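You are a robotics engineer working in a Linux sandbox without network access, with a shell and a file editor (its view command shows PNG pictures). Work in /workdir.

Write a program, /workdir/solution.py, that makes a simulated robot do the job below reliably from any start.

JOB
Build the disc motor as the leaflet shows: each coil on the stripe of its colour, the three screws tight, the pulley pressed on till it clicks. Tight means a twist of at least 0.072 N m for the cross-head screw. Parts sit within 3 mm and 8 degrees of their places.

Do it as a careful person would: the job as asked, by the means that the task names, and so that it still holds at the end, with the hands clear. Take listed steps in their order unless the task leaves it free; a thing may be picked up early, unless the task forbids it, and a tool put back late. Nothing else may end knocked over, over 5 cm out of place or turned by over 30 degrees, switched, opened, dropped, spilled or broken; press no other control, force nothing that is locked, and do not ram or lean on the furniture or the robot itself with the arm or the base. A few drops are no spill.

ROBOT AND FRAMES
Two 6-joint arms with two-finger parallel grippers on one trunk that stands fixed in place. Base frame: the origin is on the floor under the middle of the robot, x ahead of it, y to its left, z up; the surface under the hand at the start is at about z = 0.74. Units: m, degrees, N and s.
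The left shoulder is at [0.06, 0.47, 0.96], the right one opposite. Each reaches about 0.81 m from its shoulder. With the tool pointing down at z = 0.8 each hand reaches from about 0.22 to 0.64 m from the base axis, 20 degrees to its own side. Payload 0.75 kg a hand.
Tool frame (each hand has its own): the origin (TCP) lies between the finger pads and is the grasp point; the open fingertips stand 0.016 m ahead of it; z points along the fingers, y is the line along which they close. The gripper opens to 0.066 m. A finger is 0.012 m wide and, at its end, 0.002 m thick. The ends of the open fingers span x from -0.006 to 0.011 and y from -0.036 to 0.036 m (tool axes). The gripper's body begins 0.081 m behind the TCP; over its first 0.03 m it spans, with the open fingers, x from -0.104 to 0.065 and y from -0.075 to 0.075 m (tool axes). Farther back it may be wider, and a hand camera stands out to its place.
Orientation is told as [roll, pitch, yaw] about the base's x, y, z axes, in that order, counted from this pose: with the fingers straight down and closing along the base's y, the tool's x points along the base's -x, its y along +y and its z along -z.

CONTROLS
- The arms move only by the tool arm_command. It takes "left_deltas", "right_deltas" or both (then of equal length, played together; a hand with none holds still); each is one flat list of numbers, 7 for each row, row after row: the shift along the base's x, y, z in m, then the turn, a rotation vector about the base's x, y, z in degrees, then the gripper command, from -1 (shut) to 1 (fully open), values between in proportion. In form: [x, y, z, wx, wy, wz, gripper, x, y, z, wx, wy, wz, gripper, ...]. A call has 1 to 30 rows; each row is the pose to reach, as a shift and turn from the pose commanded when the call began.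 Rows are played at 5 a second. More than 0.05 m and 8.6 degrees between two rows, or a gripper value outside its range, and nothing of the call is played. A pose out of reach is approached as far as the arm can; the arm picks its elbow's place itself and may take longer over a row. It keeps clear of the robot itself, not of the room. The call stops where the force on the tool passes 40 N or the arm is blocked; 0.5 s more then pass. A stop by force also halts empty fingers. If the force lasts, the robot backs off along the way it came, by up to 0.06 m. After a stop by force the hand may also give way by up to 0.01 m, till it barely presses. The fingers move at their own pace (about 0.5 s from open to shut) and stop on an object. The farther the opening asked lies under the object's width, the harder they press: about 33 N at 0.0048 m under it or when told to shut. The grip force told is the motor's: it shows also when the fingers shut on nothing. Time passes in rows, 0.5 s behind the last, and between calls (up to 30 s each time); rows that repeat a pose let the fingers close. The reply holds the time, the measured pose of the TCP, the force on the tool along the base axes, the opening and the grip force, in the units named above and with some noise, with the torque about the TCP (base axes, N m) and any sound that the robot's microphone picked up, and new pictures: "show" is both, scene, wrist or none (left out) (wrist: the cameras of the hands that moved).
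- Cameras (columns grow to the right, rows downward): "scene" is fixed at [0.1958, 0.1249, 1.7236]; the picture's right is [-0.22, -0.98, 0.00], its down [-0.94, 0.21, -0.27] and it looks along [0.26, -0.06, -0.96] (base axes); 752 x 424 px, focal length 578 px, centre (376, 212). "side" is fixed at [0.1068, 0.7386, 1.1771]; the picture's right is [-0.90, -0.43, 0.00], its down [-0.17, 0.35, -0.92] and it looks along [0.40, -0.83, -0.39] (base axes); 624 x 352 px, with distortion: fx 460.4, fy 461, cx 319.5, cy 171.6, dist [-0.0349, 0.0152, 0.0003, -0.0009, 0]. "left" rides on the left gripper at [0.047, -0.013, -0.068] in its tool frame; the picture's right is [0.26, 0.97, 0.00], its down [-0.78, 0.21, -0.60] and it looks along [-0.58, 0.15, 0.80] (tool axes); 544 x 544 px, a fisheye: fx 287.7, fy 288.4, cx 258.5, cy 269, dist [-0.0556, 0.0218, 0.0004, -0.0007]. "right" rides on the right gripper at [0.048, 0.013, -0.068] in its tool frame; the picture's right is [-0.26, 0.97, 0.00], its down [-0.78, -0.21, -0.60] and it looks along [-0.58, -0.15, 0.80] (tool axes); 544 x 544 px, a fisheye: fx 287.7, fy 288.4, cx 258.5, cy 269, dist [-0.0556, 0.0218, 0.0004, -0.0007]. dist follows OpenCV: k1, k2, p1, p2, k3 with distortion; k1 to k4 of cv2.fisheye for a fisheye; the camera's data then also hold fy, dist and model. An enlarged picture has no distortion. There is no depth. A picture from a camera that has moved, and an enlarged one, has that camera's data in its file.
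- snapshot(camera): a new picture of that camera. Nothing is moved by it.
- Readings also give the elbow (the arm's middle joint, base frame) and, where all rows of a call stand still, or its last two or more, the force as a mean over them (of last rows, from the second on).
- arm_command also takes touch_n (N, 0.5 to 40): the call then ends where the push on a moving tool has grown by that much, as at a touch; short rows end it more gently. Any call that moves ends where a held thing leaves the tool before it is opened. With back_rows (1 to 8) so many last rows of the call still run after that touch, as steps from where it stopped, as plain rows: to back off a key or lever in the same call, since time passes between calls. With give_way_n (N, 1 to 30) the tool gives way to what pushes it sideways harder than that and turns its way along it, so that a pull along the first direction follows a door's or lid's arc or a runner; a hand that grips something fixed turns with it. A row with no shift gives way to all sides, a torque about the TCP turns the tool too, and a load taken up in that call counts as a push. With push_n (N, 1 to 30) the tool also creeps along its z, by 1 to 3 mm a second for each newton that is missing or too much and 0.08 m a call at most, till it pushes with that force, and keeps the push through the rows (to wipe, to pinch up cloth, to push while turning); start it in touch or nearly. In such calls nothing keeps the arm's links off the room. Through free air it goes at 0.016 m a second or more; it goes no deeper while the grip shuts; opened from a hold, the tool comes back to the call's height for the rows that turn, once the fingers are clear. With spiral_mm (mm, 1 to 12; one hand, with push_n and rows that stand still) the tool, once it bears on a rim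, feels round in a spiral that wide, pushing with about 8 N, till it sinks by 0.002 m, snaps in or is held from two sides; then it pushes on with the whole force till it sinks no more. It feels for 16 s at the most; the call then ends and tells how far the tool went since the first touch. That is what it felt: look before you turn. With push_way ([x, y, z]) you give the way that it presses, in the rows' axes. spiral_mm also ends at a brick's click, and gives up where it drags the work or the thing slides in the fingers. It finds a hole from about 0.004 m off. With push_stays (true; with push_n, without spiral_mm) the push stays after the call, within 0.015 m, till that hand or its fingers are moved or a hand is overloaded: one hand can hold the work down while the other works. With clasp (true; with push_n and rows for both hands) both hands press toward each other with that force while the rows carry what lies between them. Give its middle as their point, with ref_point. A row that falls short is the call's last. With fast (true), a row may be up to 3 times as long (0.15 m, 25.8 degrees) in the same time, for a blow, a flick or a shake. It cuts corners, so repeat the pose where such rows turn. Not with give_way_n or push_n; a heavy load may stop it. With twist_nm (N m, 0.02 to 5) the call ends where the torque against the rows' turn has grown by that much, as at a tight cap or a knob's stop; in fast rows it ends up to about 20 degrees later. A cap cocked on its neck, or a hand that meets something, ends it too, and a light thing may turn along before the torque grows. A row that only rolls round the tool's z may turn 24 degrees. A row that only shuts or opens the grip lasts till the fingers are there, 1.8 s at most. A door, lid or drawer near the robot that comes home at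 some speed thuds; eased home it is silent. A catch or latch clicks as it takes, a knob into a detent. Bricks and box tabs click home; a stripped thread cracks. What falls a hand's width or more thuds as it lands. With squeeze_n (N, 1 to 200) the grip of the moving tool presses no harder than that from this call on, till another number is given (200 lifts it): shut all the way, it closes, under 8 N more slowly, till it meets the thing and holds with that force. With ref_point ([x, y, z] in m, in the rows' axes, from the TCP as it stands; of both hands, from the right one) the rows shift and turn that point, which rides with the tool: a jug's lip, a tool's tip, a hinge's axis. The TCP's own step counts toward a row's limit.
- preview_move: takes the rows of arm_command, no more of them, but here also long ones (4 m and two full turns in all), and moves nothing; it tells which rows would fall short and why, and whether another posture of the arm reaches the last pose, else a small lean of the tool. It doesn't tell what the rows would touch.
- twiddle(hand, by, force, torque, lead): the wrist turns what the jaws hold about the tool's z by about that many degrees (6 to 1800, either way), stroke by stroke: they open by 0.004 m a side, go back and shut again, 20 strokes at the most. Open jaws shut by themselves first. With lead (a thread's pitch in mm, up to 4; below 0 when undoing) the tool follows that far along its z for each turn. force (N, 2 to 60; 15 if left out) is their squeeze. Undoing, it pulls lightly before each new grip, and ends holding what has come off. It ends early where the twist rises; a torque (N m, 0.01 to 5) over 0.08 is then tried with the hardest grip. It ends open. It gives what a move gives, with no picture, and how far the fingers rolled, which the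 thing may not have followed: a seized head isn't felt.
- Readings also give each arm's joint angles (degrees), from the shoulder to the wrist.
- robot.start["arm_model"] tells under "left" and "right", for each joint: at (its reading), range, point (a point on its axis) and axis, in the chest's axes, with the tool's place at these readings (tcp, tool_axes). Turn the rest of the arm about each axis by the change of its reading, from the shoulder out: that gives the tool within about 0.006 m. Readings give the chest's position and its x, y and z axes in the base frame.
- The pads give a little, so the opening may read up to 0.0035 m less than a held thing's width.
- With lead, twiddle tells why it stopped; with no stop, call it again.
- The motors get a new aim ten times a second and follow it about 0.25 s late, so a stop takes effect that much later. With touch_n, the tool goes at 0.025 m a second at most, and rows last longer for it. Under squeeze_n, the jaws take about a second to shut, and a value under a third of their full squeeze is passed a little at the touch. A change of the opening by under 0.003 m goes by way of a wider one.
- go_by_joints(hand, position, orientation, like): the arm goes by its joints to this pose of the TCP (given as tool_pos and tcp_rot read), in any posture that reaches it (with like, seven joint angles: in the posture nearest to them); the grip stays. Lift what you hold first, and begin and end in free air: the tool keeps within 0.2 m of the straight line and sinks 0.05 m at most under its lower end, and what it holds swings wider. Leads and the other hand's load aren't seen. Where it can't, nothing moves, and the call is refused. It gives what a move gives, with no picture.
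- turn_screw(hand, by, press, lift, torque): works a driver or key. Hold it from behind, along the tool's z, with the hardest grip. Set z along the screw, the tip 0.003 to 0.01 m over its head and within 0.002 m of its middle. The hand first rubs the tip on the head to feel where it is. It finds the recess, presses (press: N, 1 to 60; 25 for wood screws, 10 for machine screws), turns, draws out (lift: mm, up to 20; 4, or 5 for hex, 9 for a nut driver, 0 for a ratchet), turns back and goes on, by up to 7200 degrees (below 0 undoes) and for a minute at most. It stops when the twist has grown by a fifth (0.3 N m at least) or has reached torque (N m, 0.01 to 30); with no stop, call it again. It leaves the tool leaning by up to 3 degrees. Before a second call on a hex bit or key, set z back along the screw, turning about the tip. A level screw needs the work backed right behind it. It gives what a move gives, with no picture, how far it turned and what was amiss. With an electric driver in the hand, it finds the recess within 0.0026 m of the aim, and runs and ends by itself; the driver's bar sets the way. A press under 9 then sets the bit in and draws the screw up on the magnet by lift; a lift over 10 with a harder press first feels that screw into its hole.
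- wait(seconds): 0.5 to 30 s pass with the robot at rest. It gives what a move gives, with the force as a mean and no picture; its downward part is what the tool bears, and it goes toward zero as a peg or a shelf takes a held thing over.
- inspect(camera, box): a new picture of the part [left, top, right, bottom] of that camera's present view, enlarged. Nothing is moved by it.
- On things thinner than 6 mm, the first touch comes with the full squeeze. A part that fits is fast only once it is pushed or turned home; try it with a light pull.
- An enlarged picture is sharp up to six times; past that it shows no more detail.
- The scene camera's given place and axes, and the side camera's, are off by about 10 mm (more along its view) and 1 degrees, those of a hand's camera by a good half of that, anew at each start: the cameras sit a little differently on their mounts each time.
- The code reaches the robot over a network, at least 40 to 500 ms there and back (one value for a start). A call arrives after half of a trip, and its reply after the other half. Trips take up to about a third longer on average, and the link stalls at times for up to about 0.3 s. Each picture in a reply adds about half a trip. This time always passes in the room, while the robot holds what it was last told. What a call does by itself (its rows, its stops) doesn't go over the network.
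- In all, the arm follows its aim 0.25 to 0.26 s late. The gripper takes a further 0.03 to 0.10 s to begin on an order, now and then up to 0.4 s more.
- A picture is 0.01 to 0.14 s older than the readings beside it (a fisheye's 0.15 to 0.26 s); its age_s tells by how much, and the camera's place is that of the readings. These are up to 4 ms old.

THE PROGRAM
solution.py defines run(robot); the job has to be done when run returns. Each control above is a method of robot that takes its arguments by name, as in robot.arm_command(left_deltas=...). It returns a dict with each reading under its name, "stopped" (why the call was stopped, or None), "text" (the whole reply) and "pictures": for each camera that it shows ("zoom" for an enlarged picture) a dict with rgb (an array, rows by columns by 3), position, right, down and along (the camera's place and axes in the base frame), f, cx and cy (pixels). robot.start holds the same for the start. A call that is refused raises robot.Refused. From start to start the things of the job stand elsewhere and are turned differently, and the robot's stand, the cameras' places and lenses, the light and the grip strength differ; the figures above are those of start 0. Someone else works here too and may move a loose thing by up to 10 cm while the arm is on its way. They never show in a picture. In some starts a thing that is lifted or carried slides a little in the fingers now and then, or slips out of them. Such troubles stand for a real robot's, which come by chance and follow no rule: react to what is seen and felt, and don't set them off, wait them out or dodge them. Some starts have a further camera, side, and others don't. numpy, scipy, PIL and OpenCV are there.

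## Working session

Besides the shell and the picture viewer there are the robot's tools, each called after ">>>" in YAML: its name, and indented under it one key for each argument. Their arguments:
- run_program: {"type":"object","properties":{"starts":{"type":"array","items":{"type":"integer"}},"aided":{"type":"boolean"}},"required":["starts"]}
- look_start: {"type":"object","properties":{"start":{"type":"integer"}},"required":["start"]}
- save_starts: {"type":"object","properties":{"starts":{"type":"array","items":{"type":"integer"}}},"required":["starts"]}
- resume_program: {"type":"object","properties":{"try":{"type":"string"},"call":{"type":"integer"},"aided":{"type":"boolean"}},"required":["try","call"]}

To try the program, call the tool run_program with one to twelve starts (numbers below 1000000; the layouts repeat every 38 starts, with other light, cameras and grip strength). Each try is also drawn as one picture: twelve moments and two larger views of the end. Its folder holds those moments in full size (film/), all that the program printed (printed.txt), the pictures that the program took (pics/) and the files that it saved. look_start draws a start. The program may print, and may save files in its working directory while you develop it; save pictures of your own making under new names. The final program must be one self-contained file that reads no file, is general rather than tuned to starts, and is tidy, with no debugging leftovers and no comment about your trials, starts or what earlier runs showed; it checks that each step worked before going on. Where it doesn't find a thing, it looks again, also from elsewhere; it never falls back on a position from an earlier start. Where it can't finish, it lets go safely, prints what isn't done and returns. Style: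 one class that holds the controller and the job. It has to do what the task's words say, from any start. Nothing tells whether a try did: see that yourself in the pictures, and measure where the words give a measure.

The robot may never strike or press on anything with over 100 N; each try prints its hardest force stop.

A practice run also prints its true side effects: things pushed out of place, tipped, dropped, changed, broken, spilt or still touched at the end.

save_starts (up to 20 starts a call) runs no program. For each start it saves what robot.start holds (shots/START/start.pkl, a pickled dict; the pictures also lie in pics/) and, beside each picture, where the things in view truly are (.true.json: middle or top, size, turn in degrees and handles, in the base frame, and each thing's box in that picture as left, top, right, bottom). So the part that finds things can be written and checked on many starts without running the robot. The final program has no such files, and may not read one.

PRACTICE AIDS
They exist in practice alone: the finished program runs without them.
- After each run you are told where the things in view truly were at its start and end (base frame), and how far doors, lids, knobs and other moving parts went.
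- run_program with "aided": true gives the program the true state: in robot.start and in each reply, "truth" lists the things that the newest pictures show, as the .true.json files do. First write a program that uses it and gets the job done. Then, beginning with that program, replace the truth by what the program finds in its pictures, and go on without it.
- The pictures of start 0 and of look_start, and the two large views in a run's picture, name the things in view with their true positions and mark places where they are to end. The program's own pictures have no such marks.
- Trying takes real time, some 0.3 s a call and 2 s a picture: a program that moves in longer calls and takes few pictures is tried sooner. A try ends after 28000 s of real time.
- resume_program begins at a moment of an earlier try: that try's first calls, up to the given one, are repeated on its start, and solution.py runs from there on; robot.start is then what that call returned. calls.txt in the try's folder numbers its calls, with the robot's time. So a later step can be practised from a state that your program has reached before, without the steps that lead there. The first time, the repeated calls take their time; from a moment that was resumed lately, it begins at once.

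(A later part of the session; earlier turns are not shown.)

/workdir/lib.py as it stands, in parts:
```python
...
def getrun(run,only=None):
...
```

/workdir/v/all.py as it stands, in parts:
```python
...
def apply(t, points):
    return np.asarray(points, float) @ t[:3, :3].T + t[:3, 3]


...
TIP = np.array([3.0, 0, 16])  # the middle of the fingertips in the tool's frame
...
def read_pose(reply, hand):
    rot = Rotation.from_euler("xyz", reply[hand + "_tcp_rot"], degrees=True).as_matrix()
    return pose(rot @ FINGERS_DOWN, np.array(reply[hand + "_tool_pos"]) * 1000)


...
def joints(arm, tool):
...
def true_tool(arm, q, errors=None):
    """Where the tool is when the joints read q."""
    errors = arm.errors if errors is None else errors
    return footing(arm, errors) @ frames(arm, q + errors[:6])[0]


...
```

View /workdir/v/a.png

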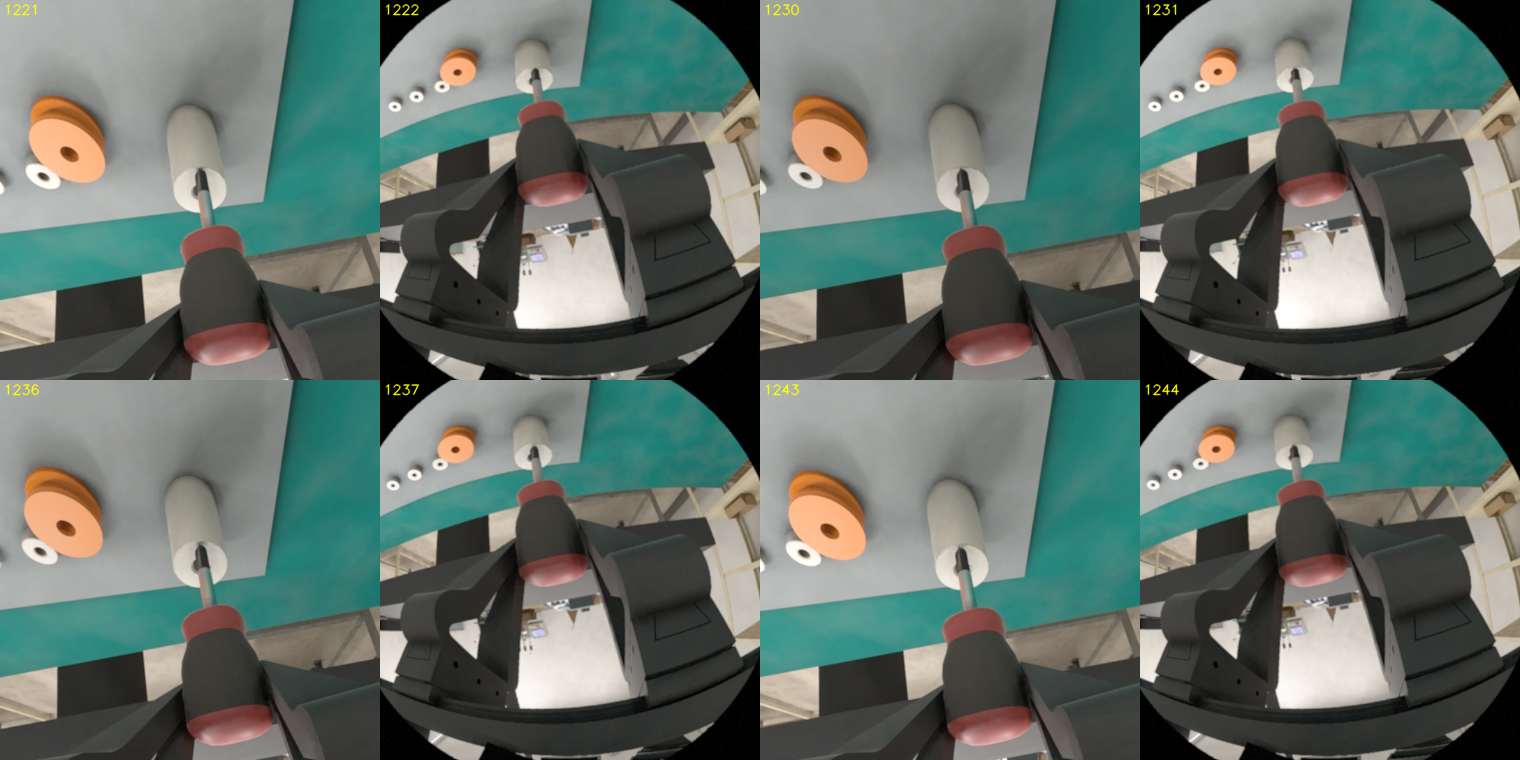

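```bash
cd /workdir && cat > v/q5.py <<'E'
exec(open('/workdir/lib.py').read())
run=sys.argv[1]; a,b=int(sys.argv[2]),int(sys.argv[3])
L=getrun(run,[1])
for n,name,k,r,aims in L.calls[a-1:b]:
    if name not in('arm_command','go_by_joints'): print(n,name); continue
    h=k.get('hand') or ('left' if 'left_deltas' in k else 'right'); i=h=='left'; arm=L.arms[i]
    q=joints(arm,read_pose(r,h)); T=true_tool(arm,q); nxt=L.calls[n][4][i]
    print(n,name[:3],h,'tip',apply(T,TIP).round(1),'q',np.degrees(q).round(1),'aim-q',np.degrees(joints(arm,nxt)-q).round(1),'gap %.1f'%(r[h+'_finger_gap']*1000),r[h+'_wrist_force'],r['stopped'] and r['stopped'][:60],[l[:120] for l in r['text'].split('\n') if 'reach' in l])
print([np.degrees(a.sag) for a in L.arms],[np.r_[np.degrees(a.errors[:6]),a.errors[6:9]] for a in L.arms])
E
python3 v/q5.py 034_start30 1339 1348; python3 v/q5.py 034_start36 660 664; grep -n "def fixtures_shape" -A22 src/*.py | cut -d- -f3- | cut -c1-200
```

```text
1339 arm right tip [ 373.9 -259.   862.6] q [  22.3  -25.2   47.7   20.8  124.  -165.4] aim-q [-0.1 -0.9 -0.3 -0.1 -0.1 -0.1] gap 30.1 [-5.7, -2.4, 2.5] None []
1340 arm right tip [ 373.3 -259.1  862.6] q [  22.2  -24.5   47.1   21.2  125.  -165.2] aim-q [ 0.1 -0.   0.2 -0.5 -1.1 -0.3] gap 30.1 [10.5, 4.7, 14.0] None []
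1341 arm right tip [ 373.6 -258.7  862.6] q [  22.1  -24.3   46.8   21.6  125.2 -164.6] aim-q [ 0.1  0.8 -0.1 -0.4 -1.3 -0.7] gap 30.1 [-8.7, -5.7, 20.1] None []
1342 arm right tip [ 375.3 -257.1  862.4] q [  22.2  -24.7   46.9   21.6  124.3 -163.8] aim-q [-0.  -0.6 -0.5 -0.1 -0.4 -0.8] gap 30.0 [3.6, -0.5, 5.8] None []
1343 arm right tip [ 382.8 -255.6  859.4] q [  22.6  -24.2   44.9   19.7  123.6 -165.7] aim-q [-0.  -0.9 -0.5 -0.  -0.2 -0.1] gap 30.0 [-8.3, -3.4, -2.1] None []
1344 go_ right tip [ 383.8 -255.5  858.6] q [  22.6  -24.2   44.8   19.6  123.4 -165.7] aim-q [ 0.  -1.  -0.4  0.1  0.1 -0. ] gap 30.0 [-1.7, 0.3, -0.6] None []
1345 arm right tip [ 384.  -256.9  858.7] q [  22.5  -24.    44.6   19.6  123.8 -165.7] aim-q [-0.  -0.9 -0.5 -0.  -0.1 -0. ] gap 30.0 [-7.0, -4.5, -1.6] None []
1346 go_ right tip [ 384.2 -256.8  858.6] q [  22.5  -24.    44.5   19.5  123.8 -165.8] aim-q [-0.  -0.9 -0.5  0.1 -0.1 -0. ] gap 30.0 [-7.5, -2.9, 1.3] None []
1347 arm right tip [ 384.7 -255.6  860.9] q [  22.6  -24.3   44.5   19.6  123.8 -165.6] aim-q [-0.  -0.9 -0.5 -0.  -0.1 -0. ] gap 30.0 [-13.8, -6.1, -0.1] None []
1348 go_ right tip [ 385.4 -255.3  860.1] q [  22.6  -24.3   44.4   19.5  123.5 -165.7] aim-q [-0.  -0.9 -0.5  0.1  0.1 -0. ] gap 30.0 [4.3, 0.9, -0.7] None []
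[array([-0.,  0., -0., -0.,  0., -0.]), array([ 0.02,  0.  ,  0.05,  0.02, -0.02,  0.08])] [array([ 0.02,  0.69, -0.35, -3.19,  0.29,  3.72, -4.24, -0.68,  2.63]), array([  0.01,  -0.21,   0.5 ,  -1.3 ,   0.82,   2.9 , -35.38,  -2.57,  -2.78])]
660 arm right tip [ 396.7 -488.7  964.5] q [ -2.2 -81.6  97.7  -0.8  74.5  -2. ] aim-q [-0.1 -0.7 -0.4 -0.1 -0.1 -0.3] gap 66.0 [-3.1, -0.6, -1.7] None []
661 arm left tip [413.3 -19.8 788.7] q [-44.4 -13.7  25.4 -29.2  78.3 -82.3] aim-q [-0.  -1.2 -0.7  0.1  0.3 -0.2] gap 50.8 [4.7, -1.7, 7.8] None []
662 go_ left tip [413.1 -19.6 789.6] q [-44.4 -13.5  24.7 -28.8  78.9 -82.7] aim-q [ 0.1 -1.4  0.  -0.3 -0.4  0.2] gap 51.9 [-12.1, 11.3, 0.2] None []
663 arm left tip [414.7 -18.5 788.8] q [-44.1 -13.3  24.5 -29.2  79.1 -82.7] aim-q [-0.  -1.1 -0.7  0.1  0.3 -0.2] gap 51.8 [-13.6, 15.3, 6.7] None []
664 go_ left tip [414.6 -17.9 789.1] q [-44.1 -13.2  24.2 -29.1  79.4 -82.9] aim-q [-0.  -1.2 -0.4 -0.1 -0.1 -0.1] gap 51.5 [-12.0, 10.6, 0.5] None []
[array([-0.01,  0.01,  0.06, -0.02, -0.04, -0.05]), array([-0.3 ,  0.46,  0.05,  0.  , -0.01, -0.12])] [array([  0.01,  -0.07,  -0.02,   0.86,  -0.49,   0.89,   6.87, -11.47,   0.2 ]), array([ 0.01,  0.52, -0.14, -1.98,  2.18,  3.31, -5.16, -9.48,  2.42])]
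src/d_kit.py:111:def fixtures_shape():
    """What stands on the board: the base's nest, and the pegs and holders of the parts and of the screwdriver."""
    pegs = [(*polar(82.6, way)[:2], 6.5, 10.7) for way in (60, -60, 150, -150)]
    pegs += [(-87.1, y, 4.5, 10.6) for y in (-16.6, 16.6)] + [(-130, 50, 3.8, 7.6), (-130, -10, 2.8, 7.6)]
    pegs += [(-125, y, 8, 8) for y in (-83, -115, -147)] + [(x, y, 3.6, 9.5) for x in (10, 65) for y in (136, 187.5, 239)]
    pegs += [(x, 115, r, z) for x in (-65, -125) for r, z in ((9, 7.5), (4, 14))] + [(25, -190, 14, 14), (25, -190, 9.5, 19)]
    pegs += [(-90, 214.5, 17, 16.5), (-115, -235, 14.2, 44.8)]
    return joined(block(-95, -74, -11.5, 11.5, 0, 10), *(lathe([(r, 0), (r, z), (0, z)], ANY, 16, (x, y)) for x, y, r, z in pegs))


def leaflet_shape():
    """The leaflet on its stand, from the middle of its foot."""
    return loft([oblong(-3, 160, -214, 214, 0), oblong(-3, 160, -214, 214, 7), oblong(146, 160, -214, 214, 272),
                 oblong(150, 150, 0, 0, 272)], ANY)


def off_board(base, points):
    """How far points lie outside the board's outline; below zero, inside it."""
    x0, x1, y0, y1 = BOARD_EDGES
    p = apply(inv(base), points)
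    return np.maximum(np.maximum(x0 - p[..., 0], p[..., 0] - x1), np.maximum(y0 - p[..., 1], p[..., 1] - y1))
```

```bash
cd /workdir && ls runs/034_start33 | grep -v state; for s in 26 27 28 29 30 31 32 33 34 35 36 37; do echo == $s $(awk '/ fan /{exit} /PLAN/{p++} /STOP.SOUND/{printf "%s ", $NF} / over /{o++} END{print "plans",p,"pecks",o,"t",$2}' runs/034_start$s/notes.txt); awk '/ fan /{exit} {print}' runs/034_start$s/notes.txt | awk '/PLAN/{f=1} f' | grep 'found\|SETB\|examine [^2]\|hold 0\.[0-4]' | cut -c1-130 | head -9; done
```

```text
calls.txt
film
film.png
log.pkl
notes.txt
pic0.pkl
pics
printed.txt
solution.py
== 26 plans 16 pecks 16 t t704
280 t510  hold 0.43 531 [ 0.83  0.24  0.22  0.39 -0.81  1.64]
280 t510  hold 0.46 526 [ 0.83  0.25  0.23  1.91 -0.78  4.23]
282 t518  hold 0.43 527 [-0.21 -0.14  0.02  0.12 -0.15  0.1 ]
282 t518  hold 0.43 526 [-0.21 -0.15  0.1   0.27 -0.18  0.35]
292 t530  hold 0.43 525 [ 0.62  0.14 -0.39 -0.39  1.07 -0.19]
292 t530  hold 0.43 525 [ 0.61  0.14 -0.35 -0.35  1.03 -0.14]
324 t583 examine 0.8 plate right 0.63 179 [-0.38  1.03  0.29] [-0.  0.  1.]
324 t583 examine 12 plate right 0.63 179 [-0.37  1.04  0.27] [-0.  0.  1.]
== 27 plans 20 pecks 14 t t850
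270 t568  hold 0.44 459 [-1.36  0.02  0.96 -0.03 -1.04 -0.56]
270 t568  hold 0.47 458 [-1.37  0.02  0.96 -1.72 -1.01 -4.13]
272 t575  hold 0.45 458 [ 0.02 -0.1   0.05 -0.01 -0.08  0.02]
272 t575  hold 0.45 459 [ 0.01 -0.1   0.05 -0.55  0.03 -1.28]
280 t586  hold 0.45 446 [-0.87 -0.15  0.39 -0.12 -1.3  -0.51]
280 t586  hold 0.46 445 [-0.88 -0.16  0.37 -0.12 -1.3  -0.44]
300 t648 examine 0.8 sleeve right 0.72 237 [ 3.27 -5.58 -0.17] [ 0. -0.  1.]
390 t799 examine 0.8 screw right 0.3 42 [ 3.69 -4.27 -0.27] [0. 0. 1.]
390 t799 examine 3.0 screw right 0.71 34 [-1.5  -1.34  1.93] [0.63 0.43 0.65]
== 28 plans 25 pecks 13 t t896
121 t280 examine 0.8 yellow coil left 0.61 114 [ 0.74  0.36 -0.09] [-0.01  0.    1.  ]
121 t280 examine 6.5 yellow coil left 0.66 115 [ 0.64  0.34 -0.02] [-0.  0.  1.]
240 t511 examine 0.8 blue coil left 0.49 80 [ 2.02 -0.14 -2.29] [ 0.56 -0.08  0.83]
240 t511 examine 6.5 blue coil left 0.49 86 [ 2.36 -0.33 -2.6 ] [ 0.56 -0.07  0.83]
242 t517 examine 0.8 blue coil left 0.53 92 [-0.12  0.2  -0.79] [ 0.5  -0.02  0.87]
242 t517 examine 6.5 blue coil left 0.56 93 [ 0.36 -0.18 -2.19] [ 0.55 -0.07  0.83]
244 t522 examine 0.8 blue coil left 0.52 84 [ 0.64  0.1  -1.83] [ 0.55 -0.08  0.83]
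244 t522 examine 6.5 blue coil left 0.53 78 [ 0.    0.58 -1.31] [ 0.56 -0.09  0.82]
246 t528 examine 0.8 blue coil left 0.55 94 [-0.47 -0.97 -0.73] [ 0.56 -0.09  0.82]
== 29 plans 17 pecks 18 t t976
271 t660 examine 0.8 yellow coil left 0.55 115 [-0.53  0.35  0.82] [0.27 0.96 0.  ]
271 t660 examine 6.5 yellow coil left 0.47 104 [-0.58 -0.6  -1.7 ] [-0.24 -0.97  0.  ]
276 t670  hold 0.2 336 [-1.    1.43  4.23 -4.75  3.54  6.08]
276 t670  hold 0.48 225 [-0.18  3.18  5.88 -7.26 14.87 10.62]
318 t747  hold 0.49 477 [-1.31 -0.1   0.42 -1.   -1.59 -2.96]
318 t747  hold 0.49 476 [-1.32 -0.11  0.36 -1.14 -1.59 -2.99]
320 t753  hold 0.45 476 [ 0.03 -0.34  0.08  0.06 -0.15 -0.1 ]
320 t753  hold 0.45 484 [ 0.02 -0.32  0.09 -0.44 -0.11 -1.52]
331 t768  hold 0.46 478 [-0.22  0.09 -0.01  0.14 -0.02  0.22]
== 30 plans 15 pecks 18 t t696
181 t333 examine 0.8 yellow coil left 0.62 116 [ 3.3   0.53 -0.58] [0. 0. 1.]
181 t333 examine 6.5 yellow coil left 0.62 116 [ 3.27  0.46 -0.64] [0. 0. 1.]
243 t410 examine 0.8 blue coil left 0.62 100 [ 3.12  0.03 -1.45] [0.42 0.02 0.91]
243 t410 examine 6.5 blue coil left 0.51 78 [ 13.35  -0.67 -16.2 ] [0.65 0.02 0.76]
248 t419  hold 0.48 199 [-2.34  0.34  5.89  0.35  5.18 -0.75]
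248 t419  hold 0.48 199 [-2.4   0.35  6.    0.47  5.12 -0.73]
329 t547 examine 0.8 plate right 0.66 174 [-0.47  1.22 -0.4 ] [-0. -0.  1.]
329 t547 examine 12 plate right 0.66 174 [-0.46  1.21 -0.41] [0. 0. 1.]
333 t554  hold 0.49 157 [ 0.34 -0.02 -0.35 -0.51 -0.86 -0.32]
== 31 plans 16 pecks 21 t t814
167 t355  hold 0.22 234 [ 0.04 -0.65  4.69  8.16  1.5  -7.16]
285 t534 examine 0.8 yellow coil left 0.62 113 [0.01 0.32 1.63] [-0.97 -0.25  0.  ]
285 t534 examine 6.5 yellow coil left 0.59 113 [0.46 0.49 1.05] [-0.97 -0.25  0.  ]
332 t606  hold 0.47 483 [-1.29  0.92  0.2   0.87 -1.27  2.66]
332 t606  hold 0.47 480 [-1.29  0.92  0.25  0.89 -1.3   2.8 ]
334 t613  hold 0.44 484 [ 0.18 -0.   -0.02  0.06  0.14  0.17]
334 t613  hold 0.4 480 [-0.3   0.18  0.45  0.21  0.61  0.47]
346 t626  hold 0.4 475 [-0.81 -0.04  0.13 -0.17 -1.04 -0.38]
346 t626  hold 0.4 475 [-0.8  -0.05  0.06 -0.18 -0.74 -0.46]
== 32 plans 18 pecks 15 t t863
279 t606  hold 0.48 511 [ 0.16  0.06  0.08 -0.01 -0.01  0.3 ]
319 t661 examine 0.8 sleeve right 0.47 234 [0.27 0.5  0.82] [ 0. -0.  1.]
319 t661 examine 4.5 sleeve right 0.47 234 [0.3  0.45 0.93] [-0.  0.  1.]
323 t668  hold 0.44 305 [-0.39  0.03 -0.6   0.09 -0.2   0.34]
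323 t668  hold 0.44 305 [-0.37  0.04 -0.63  0.18 -0.2   1.03]
== 33 [] plans 27 pecks 19 t t1098
255 t488 examine 0.8 yellow coil right 0.67 108 [-1.14  0.15  1.18] [ 1.    0.08 -0.  ]
255 t488 examine 6.5 yellow coil right 0.67 108 [-1.14  0.14  1.18] [ 1.    0.08 -0.  ]
263 t501 SETBACK RuntimeError('the fingers missed the yellow coil') 
266 t514 examine 0.8 yellow coil right 0.25 148 [-3.47 10.87  0.03] [0.92 0.4  0.  ]
266 t514 examine 6.5 yellow coil right 0.2 149 [3.3  4.97 1.96] [ 0.67 -0.74 -0.  ]
271 t530 found yellow coil [132. 152.   7.] [ 0.92  0.38 -0.  ]
292 t585 examine 0.8 yellow coil right 0.59 111 [ 0.41 -1.5   1.56] [ 0.85  0.53 -0.  ]
292 t585 examine 6.5 yellow coil right 0.59 111 [ 0.42 -1.49  1.54] [ 0.85  0.53 -0.  ]
298 t609 examine 0.8 yellow coil right 0.57 115 [ 0.08 -0.45  1.3 ] [-0.85 -0.53 -0.  ]
== 34 plans 20 pecks 23 t t1055
237 t539 examine 0.8 blue coil right 0.58 78 [ 2.12 -1.04  1.84] [ 1.   -0.02 -0.  ]
237 t539 examine 6.5 blue coil right 0.61 77 [ 2.09 -0.34  1.98] [ 1.   -0.02 -0.  ]
241 t547  hold 0.28 179 [ 0.27 -2.61 -0.63 -4.97 -6.28  5.85]
250 t571 examine 0.8 blue coil right 0.57 115 [ 0.88 -0.71  0.34] [-1.   -0.03 -0.  ]
250 t571 examine 6.5 blue coil right 0.57 115 [ 0.8  -0.7   0.47] [-1.   -0.03  0.  ]
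252 t577 examine 0.8 blue coil right 0.58 116 [-0.12  0.01  1.56] [-1.   -0.02 -0.  ]
252 t577 examine 6.5 blue coil right 0.58 116 [-0.1   0.05  1.53] [-1.   -0.02 -0.  ]
256 t584  hold 0.47 345 [-1.07  0.21  1.7  -0.44  0.83 -0.44]
256 t584  hold 0.47 344 [-1.07  0.21  1.69 -0.39  0.82 -0.42]
== 35 plans 18 pecks 14 t t766
246 t517 examine 0.8 red coil right 0.79 115 [ 3.23 -3.59  2.22] [-0.  0.  1.]
316 t621 examine 0.8 plate right 0.68 187 [0.28 0.13 0.05] [-0.  0.  1.]
316 t621 examine 12 plate right 0.68 185 [0.25 0.11 0.07] [-0.  0.  1.]
== 36 plans 14 pecks 15 t t638
171 t319  hold 0.47 371 [-1.13 -0.2   2.54 -0.99 -1.46  1.21]
248 t434  hold 0.4 501 [-1.93  0.3   0.28 -0.43 -0.97 -0.35]
248 t434  hold 0.43 501 [-1.89  0.36  0.21  2.17 -0.83  4.09]
250 t446  hold 0.48 501 [ 0.9  -0.27 -0.5   0.23 -0.36  0.81]
250 t446  hold 0.48 501 [ 0.88 -0.27 -0.56 -0.04 -0.33  0.27]
261 t459  hold 0.47 493 [-1.18  0.03  0.31 -0.06 -1.59 -0.04]
261 t459  hold 0.47 491 [-1.18  0.02  0.32 -0.02 -1.58  0.03]
== 37 plans 20 pecks 14 t t896
43 t112 SETBACK RuntimeError('the fingers missed the bearing') 
274 t613 examine 0.8 blue coil left 0.55 118 [-0.11  0.15  1.72] [-0.95  0.32 -0.  ]
274 t613 examine 6.5 blue coil left 0.55 117 [-0.08  0.15  1.66] [-0.95  0.32 -0.  ]
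```

```bash
cd /workdir && wc -l src/* && cat src/r_finish* 
```

```text
   103 src/a_geom.py
   294 src/b_view.py
   128 src/c_arm.py
   137 src/d_kit.py
    67 src/e_room.py
   117 src/e_set.py
   232 src/f_find.py
   191 src/m_motion.py
   167 src/n_look.py
   117 src/o_plan.py
    80 src/p_take.py
   198 src/q_put.py
   189 src/r_finish.py
    68 src/s_job.py
     2 src/z_run.py
  2090 total
    # ------------------------------------------------------------------------------------------------ fastening

    def fan(self, slot):
        """The best arm and range of tool poses for turning a screw by its head. An upright tool only rolls; one that has to
        lean swings round the screw's axis, with the low corner of its fingertips at the head."""
        top, obstacles, fans = apply(self.base, slot.seat[:3, 3] + UP * 5.9), self.obstacles([slot.thing]), []
        for arm, tilt in product(self.arms, (0, 4, 14, 20, 26, 32, 38, 44)):
            way, ways = heading(top - arm.shoulder), np.arange(-150, 151, 10)
            lowest = np.array([8.5 if tilt > 4 else 0, 0, TIP[2]])
            point = lowest + tool_axes(0, tilt).T @ (X * np.interp(tilt, (4, 14, 20), (0, 2.5, 1.3)) + UP * 1.5)

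            def tool(turned, at, way=way, tilt=tilt, point=point):
                rot = tool_axes(way + turned, tilt) if tilt > 4 else tool_axes(way, tilt, -turned)
                return pose(rot, at + UP * (1.5 if tilt else 1.8) - rot @ point)

            def cost(turned):
                low = tool(turned, top + UP * 2)
                q = joints_for(arm, low)
                usable = freedom(q) > 2 and strain(q) < 9 and clearance(self.base, obstacles, low, 20)[1] > 4
                return strain(np.r_[q[:5], 0]) if usable else math.inf
            costs = np.array([cost(turned) for turned in ways])
            fans += [Record(arm=arm, rolls=tilt <= 4, tool=tool, point=point, start=ways[j], sweep=ways[j] - ways[i], tilt=tilt,
                            cost=300 / (ways[j] - ways[i] - 20) + costs[i:j + 1].max() + tilt / 20 + 2 * (tilt > 4))
                     for i in range(len(ways)) for j in range(i + 4, len(ways))]
        best = min(fans, key=lambda fan: fan.cost)
        if best.cost == math.inf:
            raise RuntimeError("%s is out of reach" % slot.name)
        self.note('fan', best.arm.hand, best.tilt, best.start, best.sweep, best.cost)
        return best

    def stroke(self, fan, at, start, end, opening, **options):
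        """Turns the hand about a screw's axis, from one of the fan's angles to another."""
        arm = fan.arm
        path = [joints_for(arm, fan.tool(turned, at)) for turned in np.linspace(start, end, 2 + int(abs(end - start) / 23.4))]
        if fan.rolls:
            path = [np.r_[joints(arm, arm.read)[:5], q[5]] for q in path[1:]]
        else:
            path = self.eased(arm, [joints_for(arm, fan.tool(turned, at)) for turned in np.linspace(start, end, 25)], 38)
        return self.play(arm, path, opening, free=False, **options)

    def run_down(self, slot):
        """Turns a screw with the fingers, stroke by stroke, till they slip on it and its cross stays put. The last strokes
        are such that a cross that has followed them doesn't look as it did."""
        fan = self.fan(slot)
        arm, thing, gap = fan.arm, slot.thing, 19
        telling = max(sweep for sweep in range(40, min(fan.sweep, 140) + 1, 10) if abs(wrap(sweep, 90)) >= 30)
        self.take_turn(arm)
        self.travel(arm, fan.tool(fan.start, apply(self.base, slot.seat[:3, 3] + UP * 24)), gap)
        base, height, cross, tested, stays = self.sight_work(arm), 7.0, 0.0, False, 0
        for count in range(16 + 3200 // int(fan.sweep)):
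            seen, found = self.sight_screw(arm, slot, base, height + 1)
            if found.score < 0.35:
                self.glide(arm, shifted(tool_of(arm), UP * 25), 18)
                if count == 0:
                    slot.thing, thing.fitted = None, False
                    self.lose(thing, thing.at)
                raise RuntimeError("%s can't be made out" % slot.name)
            base = self.follow(base, seen)
            height, before, cross = misfit(SCREW, found.at, seen @ slot.seat)[0], cross, cross_angle(found.view, found.at)
            thing.at = shifted(self.base @ slot.seat, UP * max(height, 0))
            stays = stays + 1 if tested and height < 1.4 and abs(wrap(cross - before, 90)) < 9 else 0
            self.note('screw', count, height, cross, wrap(cross - before, 90), stays)
            if stays == 2:
                slot.cross = cross
                break
            at = apply(seen @ slot.seat, UP * (5.7 + max(height - 2, 0)))
            goal = fan.tool(fan.start, at)
            if np.linalg.norm(offset(goal, tool_of(arm)) * (1, 1, 1, 150, 150, 150)) > 6:
                self.glide(arm, goal)
            self.settle(arm, fan.point, apply(goal, fan.point), 1.3, (-1.0, 2.0 if height > 2 else 1.0), 2 + (height < 2))
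            self.note(' at head', apply(tool_of(arm), fan.point) - apply(goal, fan.point))
            sweep = 40 if stays else telling if height < 0.8 or count * fan.sweep > 2600 else min(fan.sweep, 300)
            reply = self.stroke(fan, at, fan.start, fan.start - sweep, 0, squeeze_n=200)
            tested = arm.gap > 6.5 and not reply["stopped"] and abs(wrap(sweep, 90)) >= 30
            self.note(' stroke', sweep, arm.gap, reply[arm.hand + '_finger_force'], float(np.dot(reply[arm.hand + '_wrist_torque'], tool_of(arm)[:3, 2])), apply(tool_of(arm), fan.point) - apply(goal, fan.point))
            self.stroke(fan, at + UP * 0.7, fan.start - sweep, fan.start, gap)
        self.glide(arm, shifted(tool_of(arm), UP * 25), 18)

    def bite(self, arm, hold, slot):
        """The best pose for the screwdriver, held so, in a screw's cross: one from which the arm can turn it on."""
        seats = [spun(slot.cross + way, apply(self.base, slot.seat[:3, 3] + UP * (7 - DRIVER.foot))) for way in range(0, 360, 90)]
        bites = [Record(slot=slot, seat=seat, tool=seat @ inv(hold),
                        cost=max(self.effort(arm, shifted(seat, UP * up) @ spun(turned) @ inv(hold))
                                 for up, turned in ((18, 0), (0, -20), (0, -40)))) for seat in seats]
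        return min(bites, key=lambda bite: bite.cost)

    def bitings(self, slots):
        """Gives what it costs an arm to tighten these screws with the screwdriver, held so that the camera sees its tip."""
        def endings(arm, hold):
            bites = sorted((self.bite(arm, hold, slot) for slot in slots), key=lambda bite: bite.cost)
            if hold[0, 2] > -0.3 or bites[0].cost == math.inf:
                return []
            return [Record(tool=bites[0].tool, cost=np.mean([min(bite.cost, 40) for bite in bites]))]
        return endings

    def twist(self, arm, seat, by):
        """Leans on the screwdriver in a cross and turns it. It wedges there, so it is turned back a little on its way out."""
        def path(*stages):
            return [joints_for(arm, shifted(seat, UP * up) @ spun(-turned) @ inv(arm.hold)) for up, turned in stages]
        self.play(arm, path(*((-4, turned) for turned in np.linspace(0, by, 2 + int(by / 4)))), free=False)
        self.note(' twist', by, np.array(self.reply[arm.hand + '_wrist_force']), np.array(self.reply[arm.hand + '_wrist_torque']), apply(tool_of(arm) @ arm.hold, UP * DRIVER.foot) - apply(seat, UP * DRIVER.foot))
        by = -heading((inv(seat) @ tool_of(arm) @ arm.hold)[:3, 0])
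        self.play(arm, path((-2, by - 4), (0, by - 8), (2, by - 8), (3, by - 3), (5, by - 11), (8, by - 7), (13, by - 7)), free=False)

    def drive(self, arm, slot):
        """Turns a screw that is down on with the screwdriver. Each degree adds about 0.01 N m, so it is tight, with a good
        margin, once its cross is seen to have gone round by 15."""
        bite = self.bite(arm, arm.hold, slot)
        if bite.cost == math.inf:
            return
        self.travel(arm, shifted(bite.tool, UP * 18))
        base = self.sight_work(arm)
        for attempt in range(6):
            self.sight_hold(arm)
            seen, found = self.sight_screw(arm, slot, base, 0)
            if found.score < 0.35:
                raise RuntimeError("%s can't be made out" % slot.name)
            base, cross = self.follow(base, seen), cross_angle(found.view, found.at)
            slot.turned += wrap(slot.cross - cross - 20, 90) + 20 if slot.bitten else 0
            slot.cross, slot.fast = cross, slot.turned > 15
            self.note(' cross', cross, slot.turned, self.truths())
            if slot.fast or attempt == 5:
                return
            spin = heading(bite.seat[:3, 0])
            seat = spun(spin + wrap(cross - spin + 15, 90) - 15, apply(seen @ slot.seat, UP * (7 - DRIVER.foot)))
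            self.enter(arm, shifted(seat, polar(0.6 * math.sqrt(max(attempt - 1, 0)), 137.5 * attempt)), 3)
            slot.bitten = True
            self.twist(arm, seat, 37 - max(slot.turned, 0))
            self.glide(arm, shifted(bite.seat, UP * 18) @ inv(arm.hold), 25)

    def tighten(self, slots):
        """Fetches the screwdriver for these screws, and puts it back."""
        thing = next(thing for thing in self.things if thing.kind is DRIVER)
        if thing.at is None:
            return self.search(thing)
        plan = self.plan(thing, self.bitings(slots), 80)
        if plan.cost == math.inf:
            self.lose(thing, thing.at)
            raise RuntimeError("no grip is found for the screwdriver")
        self.note('PLAN driver', plan.arm.hand, plan.cost, plan.grip.width, np.degrees(joints_for(plan.arm, plan.take.tool)).round(), angle(plan.hold[:3, 2], -UP))
        if self.take(plan):
            self.sight_hold(plan.arm)
            for slot in slots:
                self.drive(plan.arm, slot)
            self.stow(plan.arm)

    def stow(self, arm):
        """Puts the screwdriver back into its holder, turned as it was."""
        thing = arm.held
        seat = lined_up(DRIVER, self.base @ HOLDER.seat, thing.at)
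        if self.insert(arm, Record(slot=HOLDER, seat=seat)) is None:
            raise RuntimeError("the screwdriver won't go into its holder")
        thing.at = seat
        self.release(arm)

    def press(self, slot):
        """Presses the pulley home with the fingertips, harder and harder till it clicks."""
        thing, gap = slot.thing, 20
        obstacles, options = self.obstacles([thing]), []
        for arm, tilt, spin in product(self.arms, range(0, 45, 5), (0, 30, -30, 90, -90)):
            rot = tool_axes(heading(thing.at[:3, 3] - arm.shoulder), tilt, spin * (tilt == 0))
            point = TIP + X * 5.5 * (tilt > 0)
            tool = pose(rot, apply(thing.at, UP * PULLEY.top) - rot @ point)
            options.append(Record(arm=arm, tool=tool, point=point, cost=self.effort(arm, tool)))
        best = cheapest(options, lambda option: self.crowding(option.tool, gap, obstacles), 20)
        if best.cost == math.inf:
            raise RuntimeError("the pulley is out of reach")
        arm = best.arm
        self.take_turn(arm)
        self.travel(arm, best.tool @ pose(None, -UP * 30), 40)
        base, found = self.sight_slot(arm, slot, self.sight_work(arm), slot.entry)
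        top = apply(found.at, UP * PULLEY.top)
        tool = pose(best.tool[:3, :3], top - best.tool[:3, :3] @ best.point)
        self.glide(arm, shifted(tool, UP * 4), opening=gap)
        self.settle(arm, best.point, top, 1.0, (1, 6), 3)
        start, clicked = arm.aim, False
        for depth in range(10, 50, 6):
            reply = self.send(arm, [shifted(start, -UP * (depth - k)) for k in (3, 0)], [gap] * 2)
            clicked = any(sound in reply["text"] for sound in ("click", "snap"))
            self.note(' press', depth, apply(tool_of(arm), best.point) - top, np.array(reply[arm.hand + '_wrist_force']), clicked)
            if clicked or reply["stopped"] or span(apply(tool_of(arm), best.point), top) > 10:
                break
        self.step(arm, np.zeros(3), free=False)
        self.glide(arm, tool @ pose(None, -UP * 30), 18)
        self.grip(arm, 40)
        base, found = self.sight_slot(arm, slot, base, slot.entry)
        thing.at = self.base @ inv(base) @ found.at
        slot.fast = misfit(PULLEY, found.at, base @ slot.seat)[0] < (2.5 if clicked else 0.5)
```

```bash
cd /workdir && cat src/q_put*
```

```text
    # ------------------------------------------------------------------------------------------------ putting

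    def frame(self):
        """What the hand takes its bearings from: the base, with the plate once that is on."""
        plate = [placed(PLATE.shape, spun(0, UP * 60)) for thing in self.things if thing.fitted and thing.kind is PLATE]
        return joined(base_shape(self.stripes), *plate)

    def fitted_faces(self, base, without=None):
        """The faces of the other parts that are in, when the base is seen at this pose."""
        faces = [apply(t.at, t.kind.shape.faces) for t in self.things if t.fitted and t is not without and t.kind is not PLATE]
        return apply(base @ inv(self.base), np.concatenate([np.zeros((0, 3, 3))] + faces))

    def covered(self, view, base):
        """The view with the parts that are in, and the one in the hand, among what hides the frame in it."""
        held = [apply(view.tool @ view.arm.hold, view.arm.held.kind.shape.faces)] if view.arm.held else []
        return view_with(view, screens=np.concatenate([view.screens, self.fitted_faces(base)] + held))

    def sight_work(self, arm, *close):
        """Where the base is, as this hand sees it from where it stands."""
        view, fits = self.look(arm), []
        for searches in ((5, 2.5), (14, 8, 4, 2.5)):
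            rough = fit(joined(self.frame(), fixtures_shape()), self.base, [self.covered(view, self.base)],
                        firmness(0.6 * searches[0], 0.14 * searches[0]), searches, 900)
            fits.append(fit(self.frame(), rough.at, [self.covered(v, rough.at) for v in (view, *close)], firmness(1, 0.3), (2, 1.1), 700))
            self.note(' work', rough.score, fits[-1].score, fits[-1].count, offset(fits[-1].at, self.base) * DEG)
            if fits[-1].score > 0.58:
                break
        return max(fits, key=lambda found: found.score).at

    def follow(self, before, after):
        """Takes note that the board has slid by as much as the base was seen to move; gives the base's pose moved so."""
        shift, turned = (after - before)[:3, 3] * (1, 1, 0), heading(after[:3, 0]) - heading(before[:3, 0])
        move = shifted(self.base, shift) @ spun(turned) @ inv(self.base)
        for thing in self.things:
            if thing.at is not None and off_board(self.base, thing.at[:3, 3]) < 0:
                thing.at = move @ thing.at
        self.furniture, self.fixed = (np.where(off_board(self.base, points)[..., None] < 0, apply(move, points), points)
                                      for points in (self.furniture, self.fixed))
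        self.base = move @ self.base
        return pose(turn(UP, turned) @ before[:3, :3], before[:3, 3] + shift)

    def enter(self, arm, seat, entry):
        """One try at getting the held part into the mouth of its seat, which lies entry higher; tells how deep it got."""
        kind = arm.held.kind
        point, mouth = apply(arm.hold, UP * kind.foot), apply(seat, UP * (kind.foot + entry))
        goal = shifted(seat, UP * (entry + 4)) @ inv(arm.hold)
        off = offset(goal, tool_of(arm))
        if np.linalg.norm(off[:3]) > 6 or np.linalg.norm(off[3:]) * kind.radius > 0.6:
            self.glide(arm, goal)
        self.settle(arm, point, mouth - UP * 0.5, 0.55, (2, 7))
        self.note(' over', apply(tool_of(arm), point) - mouth, offset(tool_of(arm), goal)[3:] * 57.3)
        for aim in (4, 6.5):
            miss = self.dip(arm, point, mouth - UP * aim) - UP * aim
            self.note('   dip', miss, np.array(self.reply[arm.hand + '_wrist_force']))
            if -miss[2] > min(2.5, entry / 2):
                break
        return -miss[2]

    def lower(self, arm, seat, until):
        """Takes the held part down along its seat's axis till it is so high over it, or goes no further."""
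        point, foot = apply(arm.hold, UP * arm.held.kind.foot), apply(seat, UP * arm.held.kind.foot)
        height, stalls = apply(tool_of(arm), point)[2] - foot[2], 0
        while height > until and stalls < 2:
            target = foot + UP * max(until - 2 - 2 * stalls, height - 6)
            goal = shifted(seat, target - foot) @ inv(arm.hold)
            if np.linalg.norm(offset(goal, tool_of(arm))[3:]) * arm.held.kind.radius > 1.5:
                self.glide(arm, goal, free=False)
            else:
                self.step(arm, np.linalg.solve(self.rates(arm, point), target - apply(tool_of(arm), point)), free=False)
            before, height = height, apply(tool_of(arm), point)[2] - foot[2]
            stalls += before - height < 1
            self.note('   low', apply(tool_of(arm), point) - foot, np.array(self.reply[arm.hand + '_wrist_force']))

    def release(self, arm):
        """Eases off, lets go of the part, and draws the hand back."""
        thing, gap = arm.held, arm.gap
        self.step(arm, np.zeros(3), free=False)
        arm.held = None
        self.grip(arm, gap + 3.5, gap + 7)
        back = self.backed(arm, tool_of(arm), 35)
        self.glide(arm, back, 18)
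        self.grip(arm, self.widest(arm, back, self.obstacles([thing]), gap + 7))

    def sight_lug(self, view, slot, base, screw):
        """Where the base is, going by the plate's arm at a screw's slot in a close view; the screw hides some of it."""
        view = view_with(view, screens=np.r_[view.screens, apply(screw, SCREW.shape.faces)])
        guesses = [shifted(base @ slot.seat, (x, y, 0)) for x, y in product((-2, 0, 2), repeat=2)]
        found = best_fit(POST_TOP, guesses, [view], firmness((1.5, 1.5, 0.4), 0.3), (1.5, 1, 0.7), 400)
        self.note(' lug', found.score, found.count, (found.at - base @ slot.seat)[:3, 3])
        return shifted(base, (found.at - base @ slot.seat)[:3, 3]) if found.score > 0.45 else base

    def insert(self, arm, end):
        """Brings the held part into its slot, measuring anew for each try; gives the base's pose if it went in. The depth at
        which a screw stalls beside its hole tells how far along the camera's sight that was misjudged."""
        slot, kind, bias = end.slot, arm.held.kind, np.zeros(3)
        self.travel(arm, shifted(end.seat, UP * (slot.entry + slot.hover)) @ inv(arm.hold))
        for peck in range(14):
            close = self.sight_hold(arm)
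            base = self.sight_work(arm, close)
            if kind is SCREW:
                base = self.sight_lug(close, slot, base, close.tool @ arm.hold)
            seat = shifted(lined_up(kind, base @ slot.seat, tool_of(arm) @ arm.hold), bias)
            depth = self.enter(arm, shifted(seat, polar(0.45 * math.sqrt(max(peck - 1, 0)), 137.5 * peck)), slot.entry)
            if slot.entry <= 5 and (depth > 0.3 * slot.entry or peck > 2):
                return base
            if depth > 2.5:
                self.lower(arm, seat, slot.until)
                self.sight_hold(arm, np.r_[apply(base, self.frame().faces), self.fitted_faces(base)])
                foot = pose(None, UP * kind.foot)
                height, aside, turned = misfit(kind, tool_of(arm) @ arm.hold @ foot, seat @ foot)
                self.note(' in', height, aside, turned)
                if height < slot.entry - 2.5 and aside < 4 and turned < 12:
                    return base
            elif kind is SCREW:
                sight = seat[:3, 3] + UP * 5.9 - close.at[:3, 3]
                bias = sight / -sight[2] * np.clip(-bias[2] + 0.6 * (depth - 0.5), -2.5, 2.5)
                self.note(' bias', bias)
            self.glide(arm, shifted(tool_of(arm), UP * (slot.entry + 7 - misfit(kind, tool_of(arm) @ arm.hold, seat)[0])))
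        return None

    def sight_screw(self, arm, slot, base, height):
        """Looks closely at a screw that is up to some height over its slot; gives the base's pose and the head's fit."""
        view = self.look(arm, apply(base @ slot.seat, UP * 8), 24)
        if arm.held:
            view.screens = np.r_[view.screens, apply(view.tool @ arm.hold, arm.held.kind.shape.faces)]
        base = self.sight_lug(view, slot, base, shifted(base @ slot.seat, UP * height / 2))
        guesses = [shifted(base @ slot.seat, UP * h) for h in np.arange(0, max(height, 0) + 1, 1.5)]
        found = best_fit(head_shape(), guesses, [view], firmness((0.3, 0.3, 1), 1), (1.5, 1, 0.6), 300)
        found.view = view
        self.note(' head', found.score, found.count, np.array(misfit(SCREW, found.at, base @ slot.seat)), offset(base, self.base)[:3])
        return base, found

    def sight_slot(self, arm, slot, base, height):
        """Looks closely at a part that is up to some height over its slot; gives the base's pose and the part's fit. It is
        taken to be askew only where that explains the picture clearly better."""
        kind, seat = slot.kind, base @ slot.seat
        if kind is SCREW:
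            return self.sight_screw(arm, slot, base, height)
        view = self.look(arm, seat[:3, 3] + UP * min(kind.top, 8), kind.radius + 16)
        covered = self.covered(view, base)
        covered.screens = np.r_[covered.screens, apply(seat, kind.shape.faces)[:0 if kind is PLATE else None]]
        base = fit(self.frame(), base, [covered], firmness(1.5, 0.2), (2.5, 1.4, 0.8), 500).at
        seat = base @ slot.seat
        frame = base_shape() if kind is PLATE else self.frame()
        view.screens = np.r_[view.screens, apply(base, frame.faces), self.fitted_faces(base, slot.thing)]
        guesses = [shifted(seat, UP * h) @ spun(spin) for h in np.arange(0, height + 1, 1.5)
                   for spin in ((0, 15, 30) if kind is ROTOR else (0,))]
        square, askew = (best_fit(kind.shape, guesses, [view], firm, (2.5, 1.5, 0.9), 300)
                         for firm in (firmness((0.4, 0.4, 1.5), (0.3, 0.3, 5)), firmness((1, 1, 1.5), (3, 3, 5))))
        self.note(' slot', square.score, square.count, np.array(misfit(kind, square.at, seat)), askew.score, np.array(misfit(kind, askew.at, seat)), offset(base, self.base)[:3])
        return base, askew if askew.score > square.score + 0.1 else square

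    def check(self, arm, thing, slot, base, sure=0.3):
        """Sees whether a part that was let go in its slot sits right, and takes note of where it is."""
        base, found = self.sight_slot(arm, slot, base, slot.entry + 1)
        height, aside, turned = misfit(thing.kind, found.at, base @ slot.seat)
        thing.at = self.base @ inv(base) @ found.at
        if found.score < sure:
            self.lose(thing, thing.at)
        elif height < {SCREW.name: 7.5, PULLEY.name: 13}.get(thing.kind.name, 1.8) and aside < 2.2 and turned < 6:
            slot.thing, thing.fitted = thing, True

    def set_down(self, arm, end):
        thing = arm.held
        self.travel(arm, shifted(end.tool, UP * 14))
        self.glide(arm, shifted(end.tool, -UP * 2.5), 7, free=False)
        if tool_of(arm)[2, 3] > end.tool[2, 3] + 1.5:
            self.dip(arm, np.zeros(3), end.tool[:3, 3] - UP * 2)
        thing.at, thing.relays, thing.views = settled(self.base, thing.kind, end.seat), thing.relays + 1, []
        self.release(arm)

    def put_aside(self, arm):
        """Sets the held part down on a free spot, or else back where it came from."""
        thing = arm.held
        if thing.kind is DRIVER:
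            return self.stow(arm)
        slots = [slot for step in self.steps for slot in step if slot.kind is thing.kind]
        end = self.ending(self.stagings(thing, slots, arm)(arm, arm.hold), arm.gap, self.obstacles([thing]))
        self.set_down(arm, end if end.cost < math.inf else Record(seat=thing.at, tool=shifted(thing.at, UP) @ inv(arm.hold)))

    def deliver(self, plan):
        """Takes the part that has been picked up to the best of the plan's endings for the way in which it is held."""
        arm, thing = plan.arm, plan.thing
        self.sight_hold(arm)
        end = self.ending(plan.endings(arm, arm.hold), arm.gap, self.obstacles([thing]))
        if end.cost == math.inf:
            end = plan.end
            if np.linalg.norm(offset(arm.hold, plan.hold) * (1, 1, 1, 40, 40, 40)) > 5:
                raise RuntimeError("the %s sits badly in the fingers" % thing.kind.name)
        if end.slot is None:
            return self.set_down(arm, end)
        base = self.insert(arm, end)
        if base is None:
            raise RuntimeError("%s won't go in" % end.slot.name)
        thing.at, thing.views = self.base @ inv(base) @ tool_of(arm) @ arm.hold, []
        self.release(arm)
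        self.check(arm, thing, end.slot, base)
```

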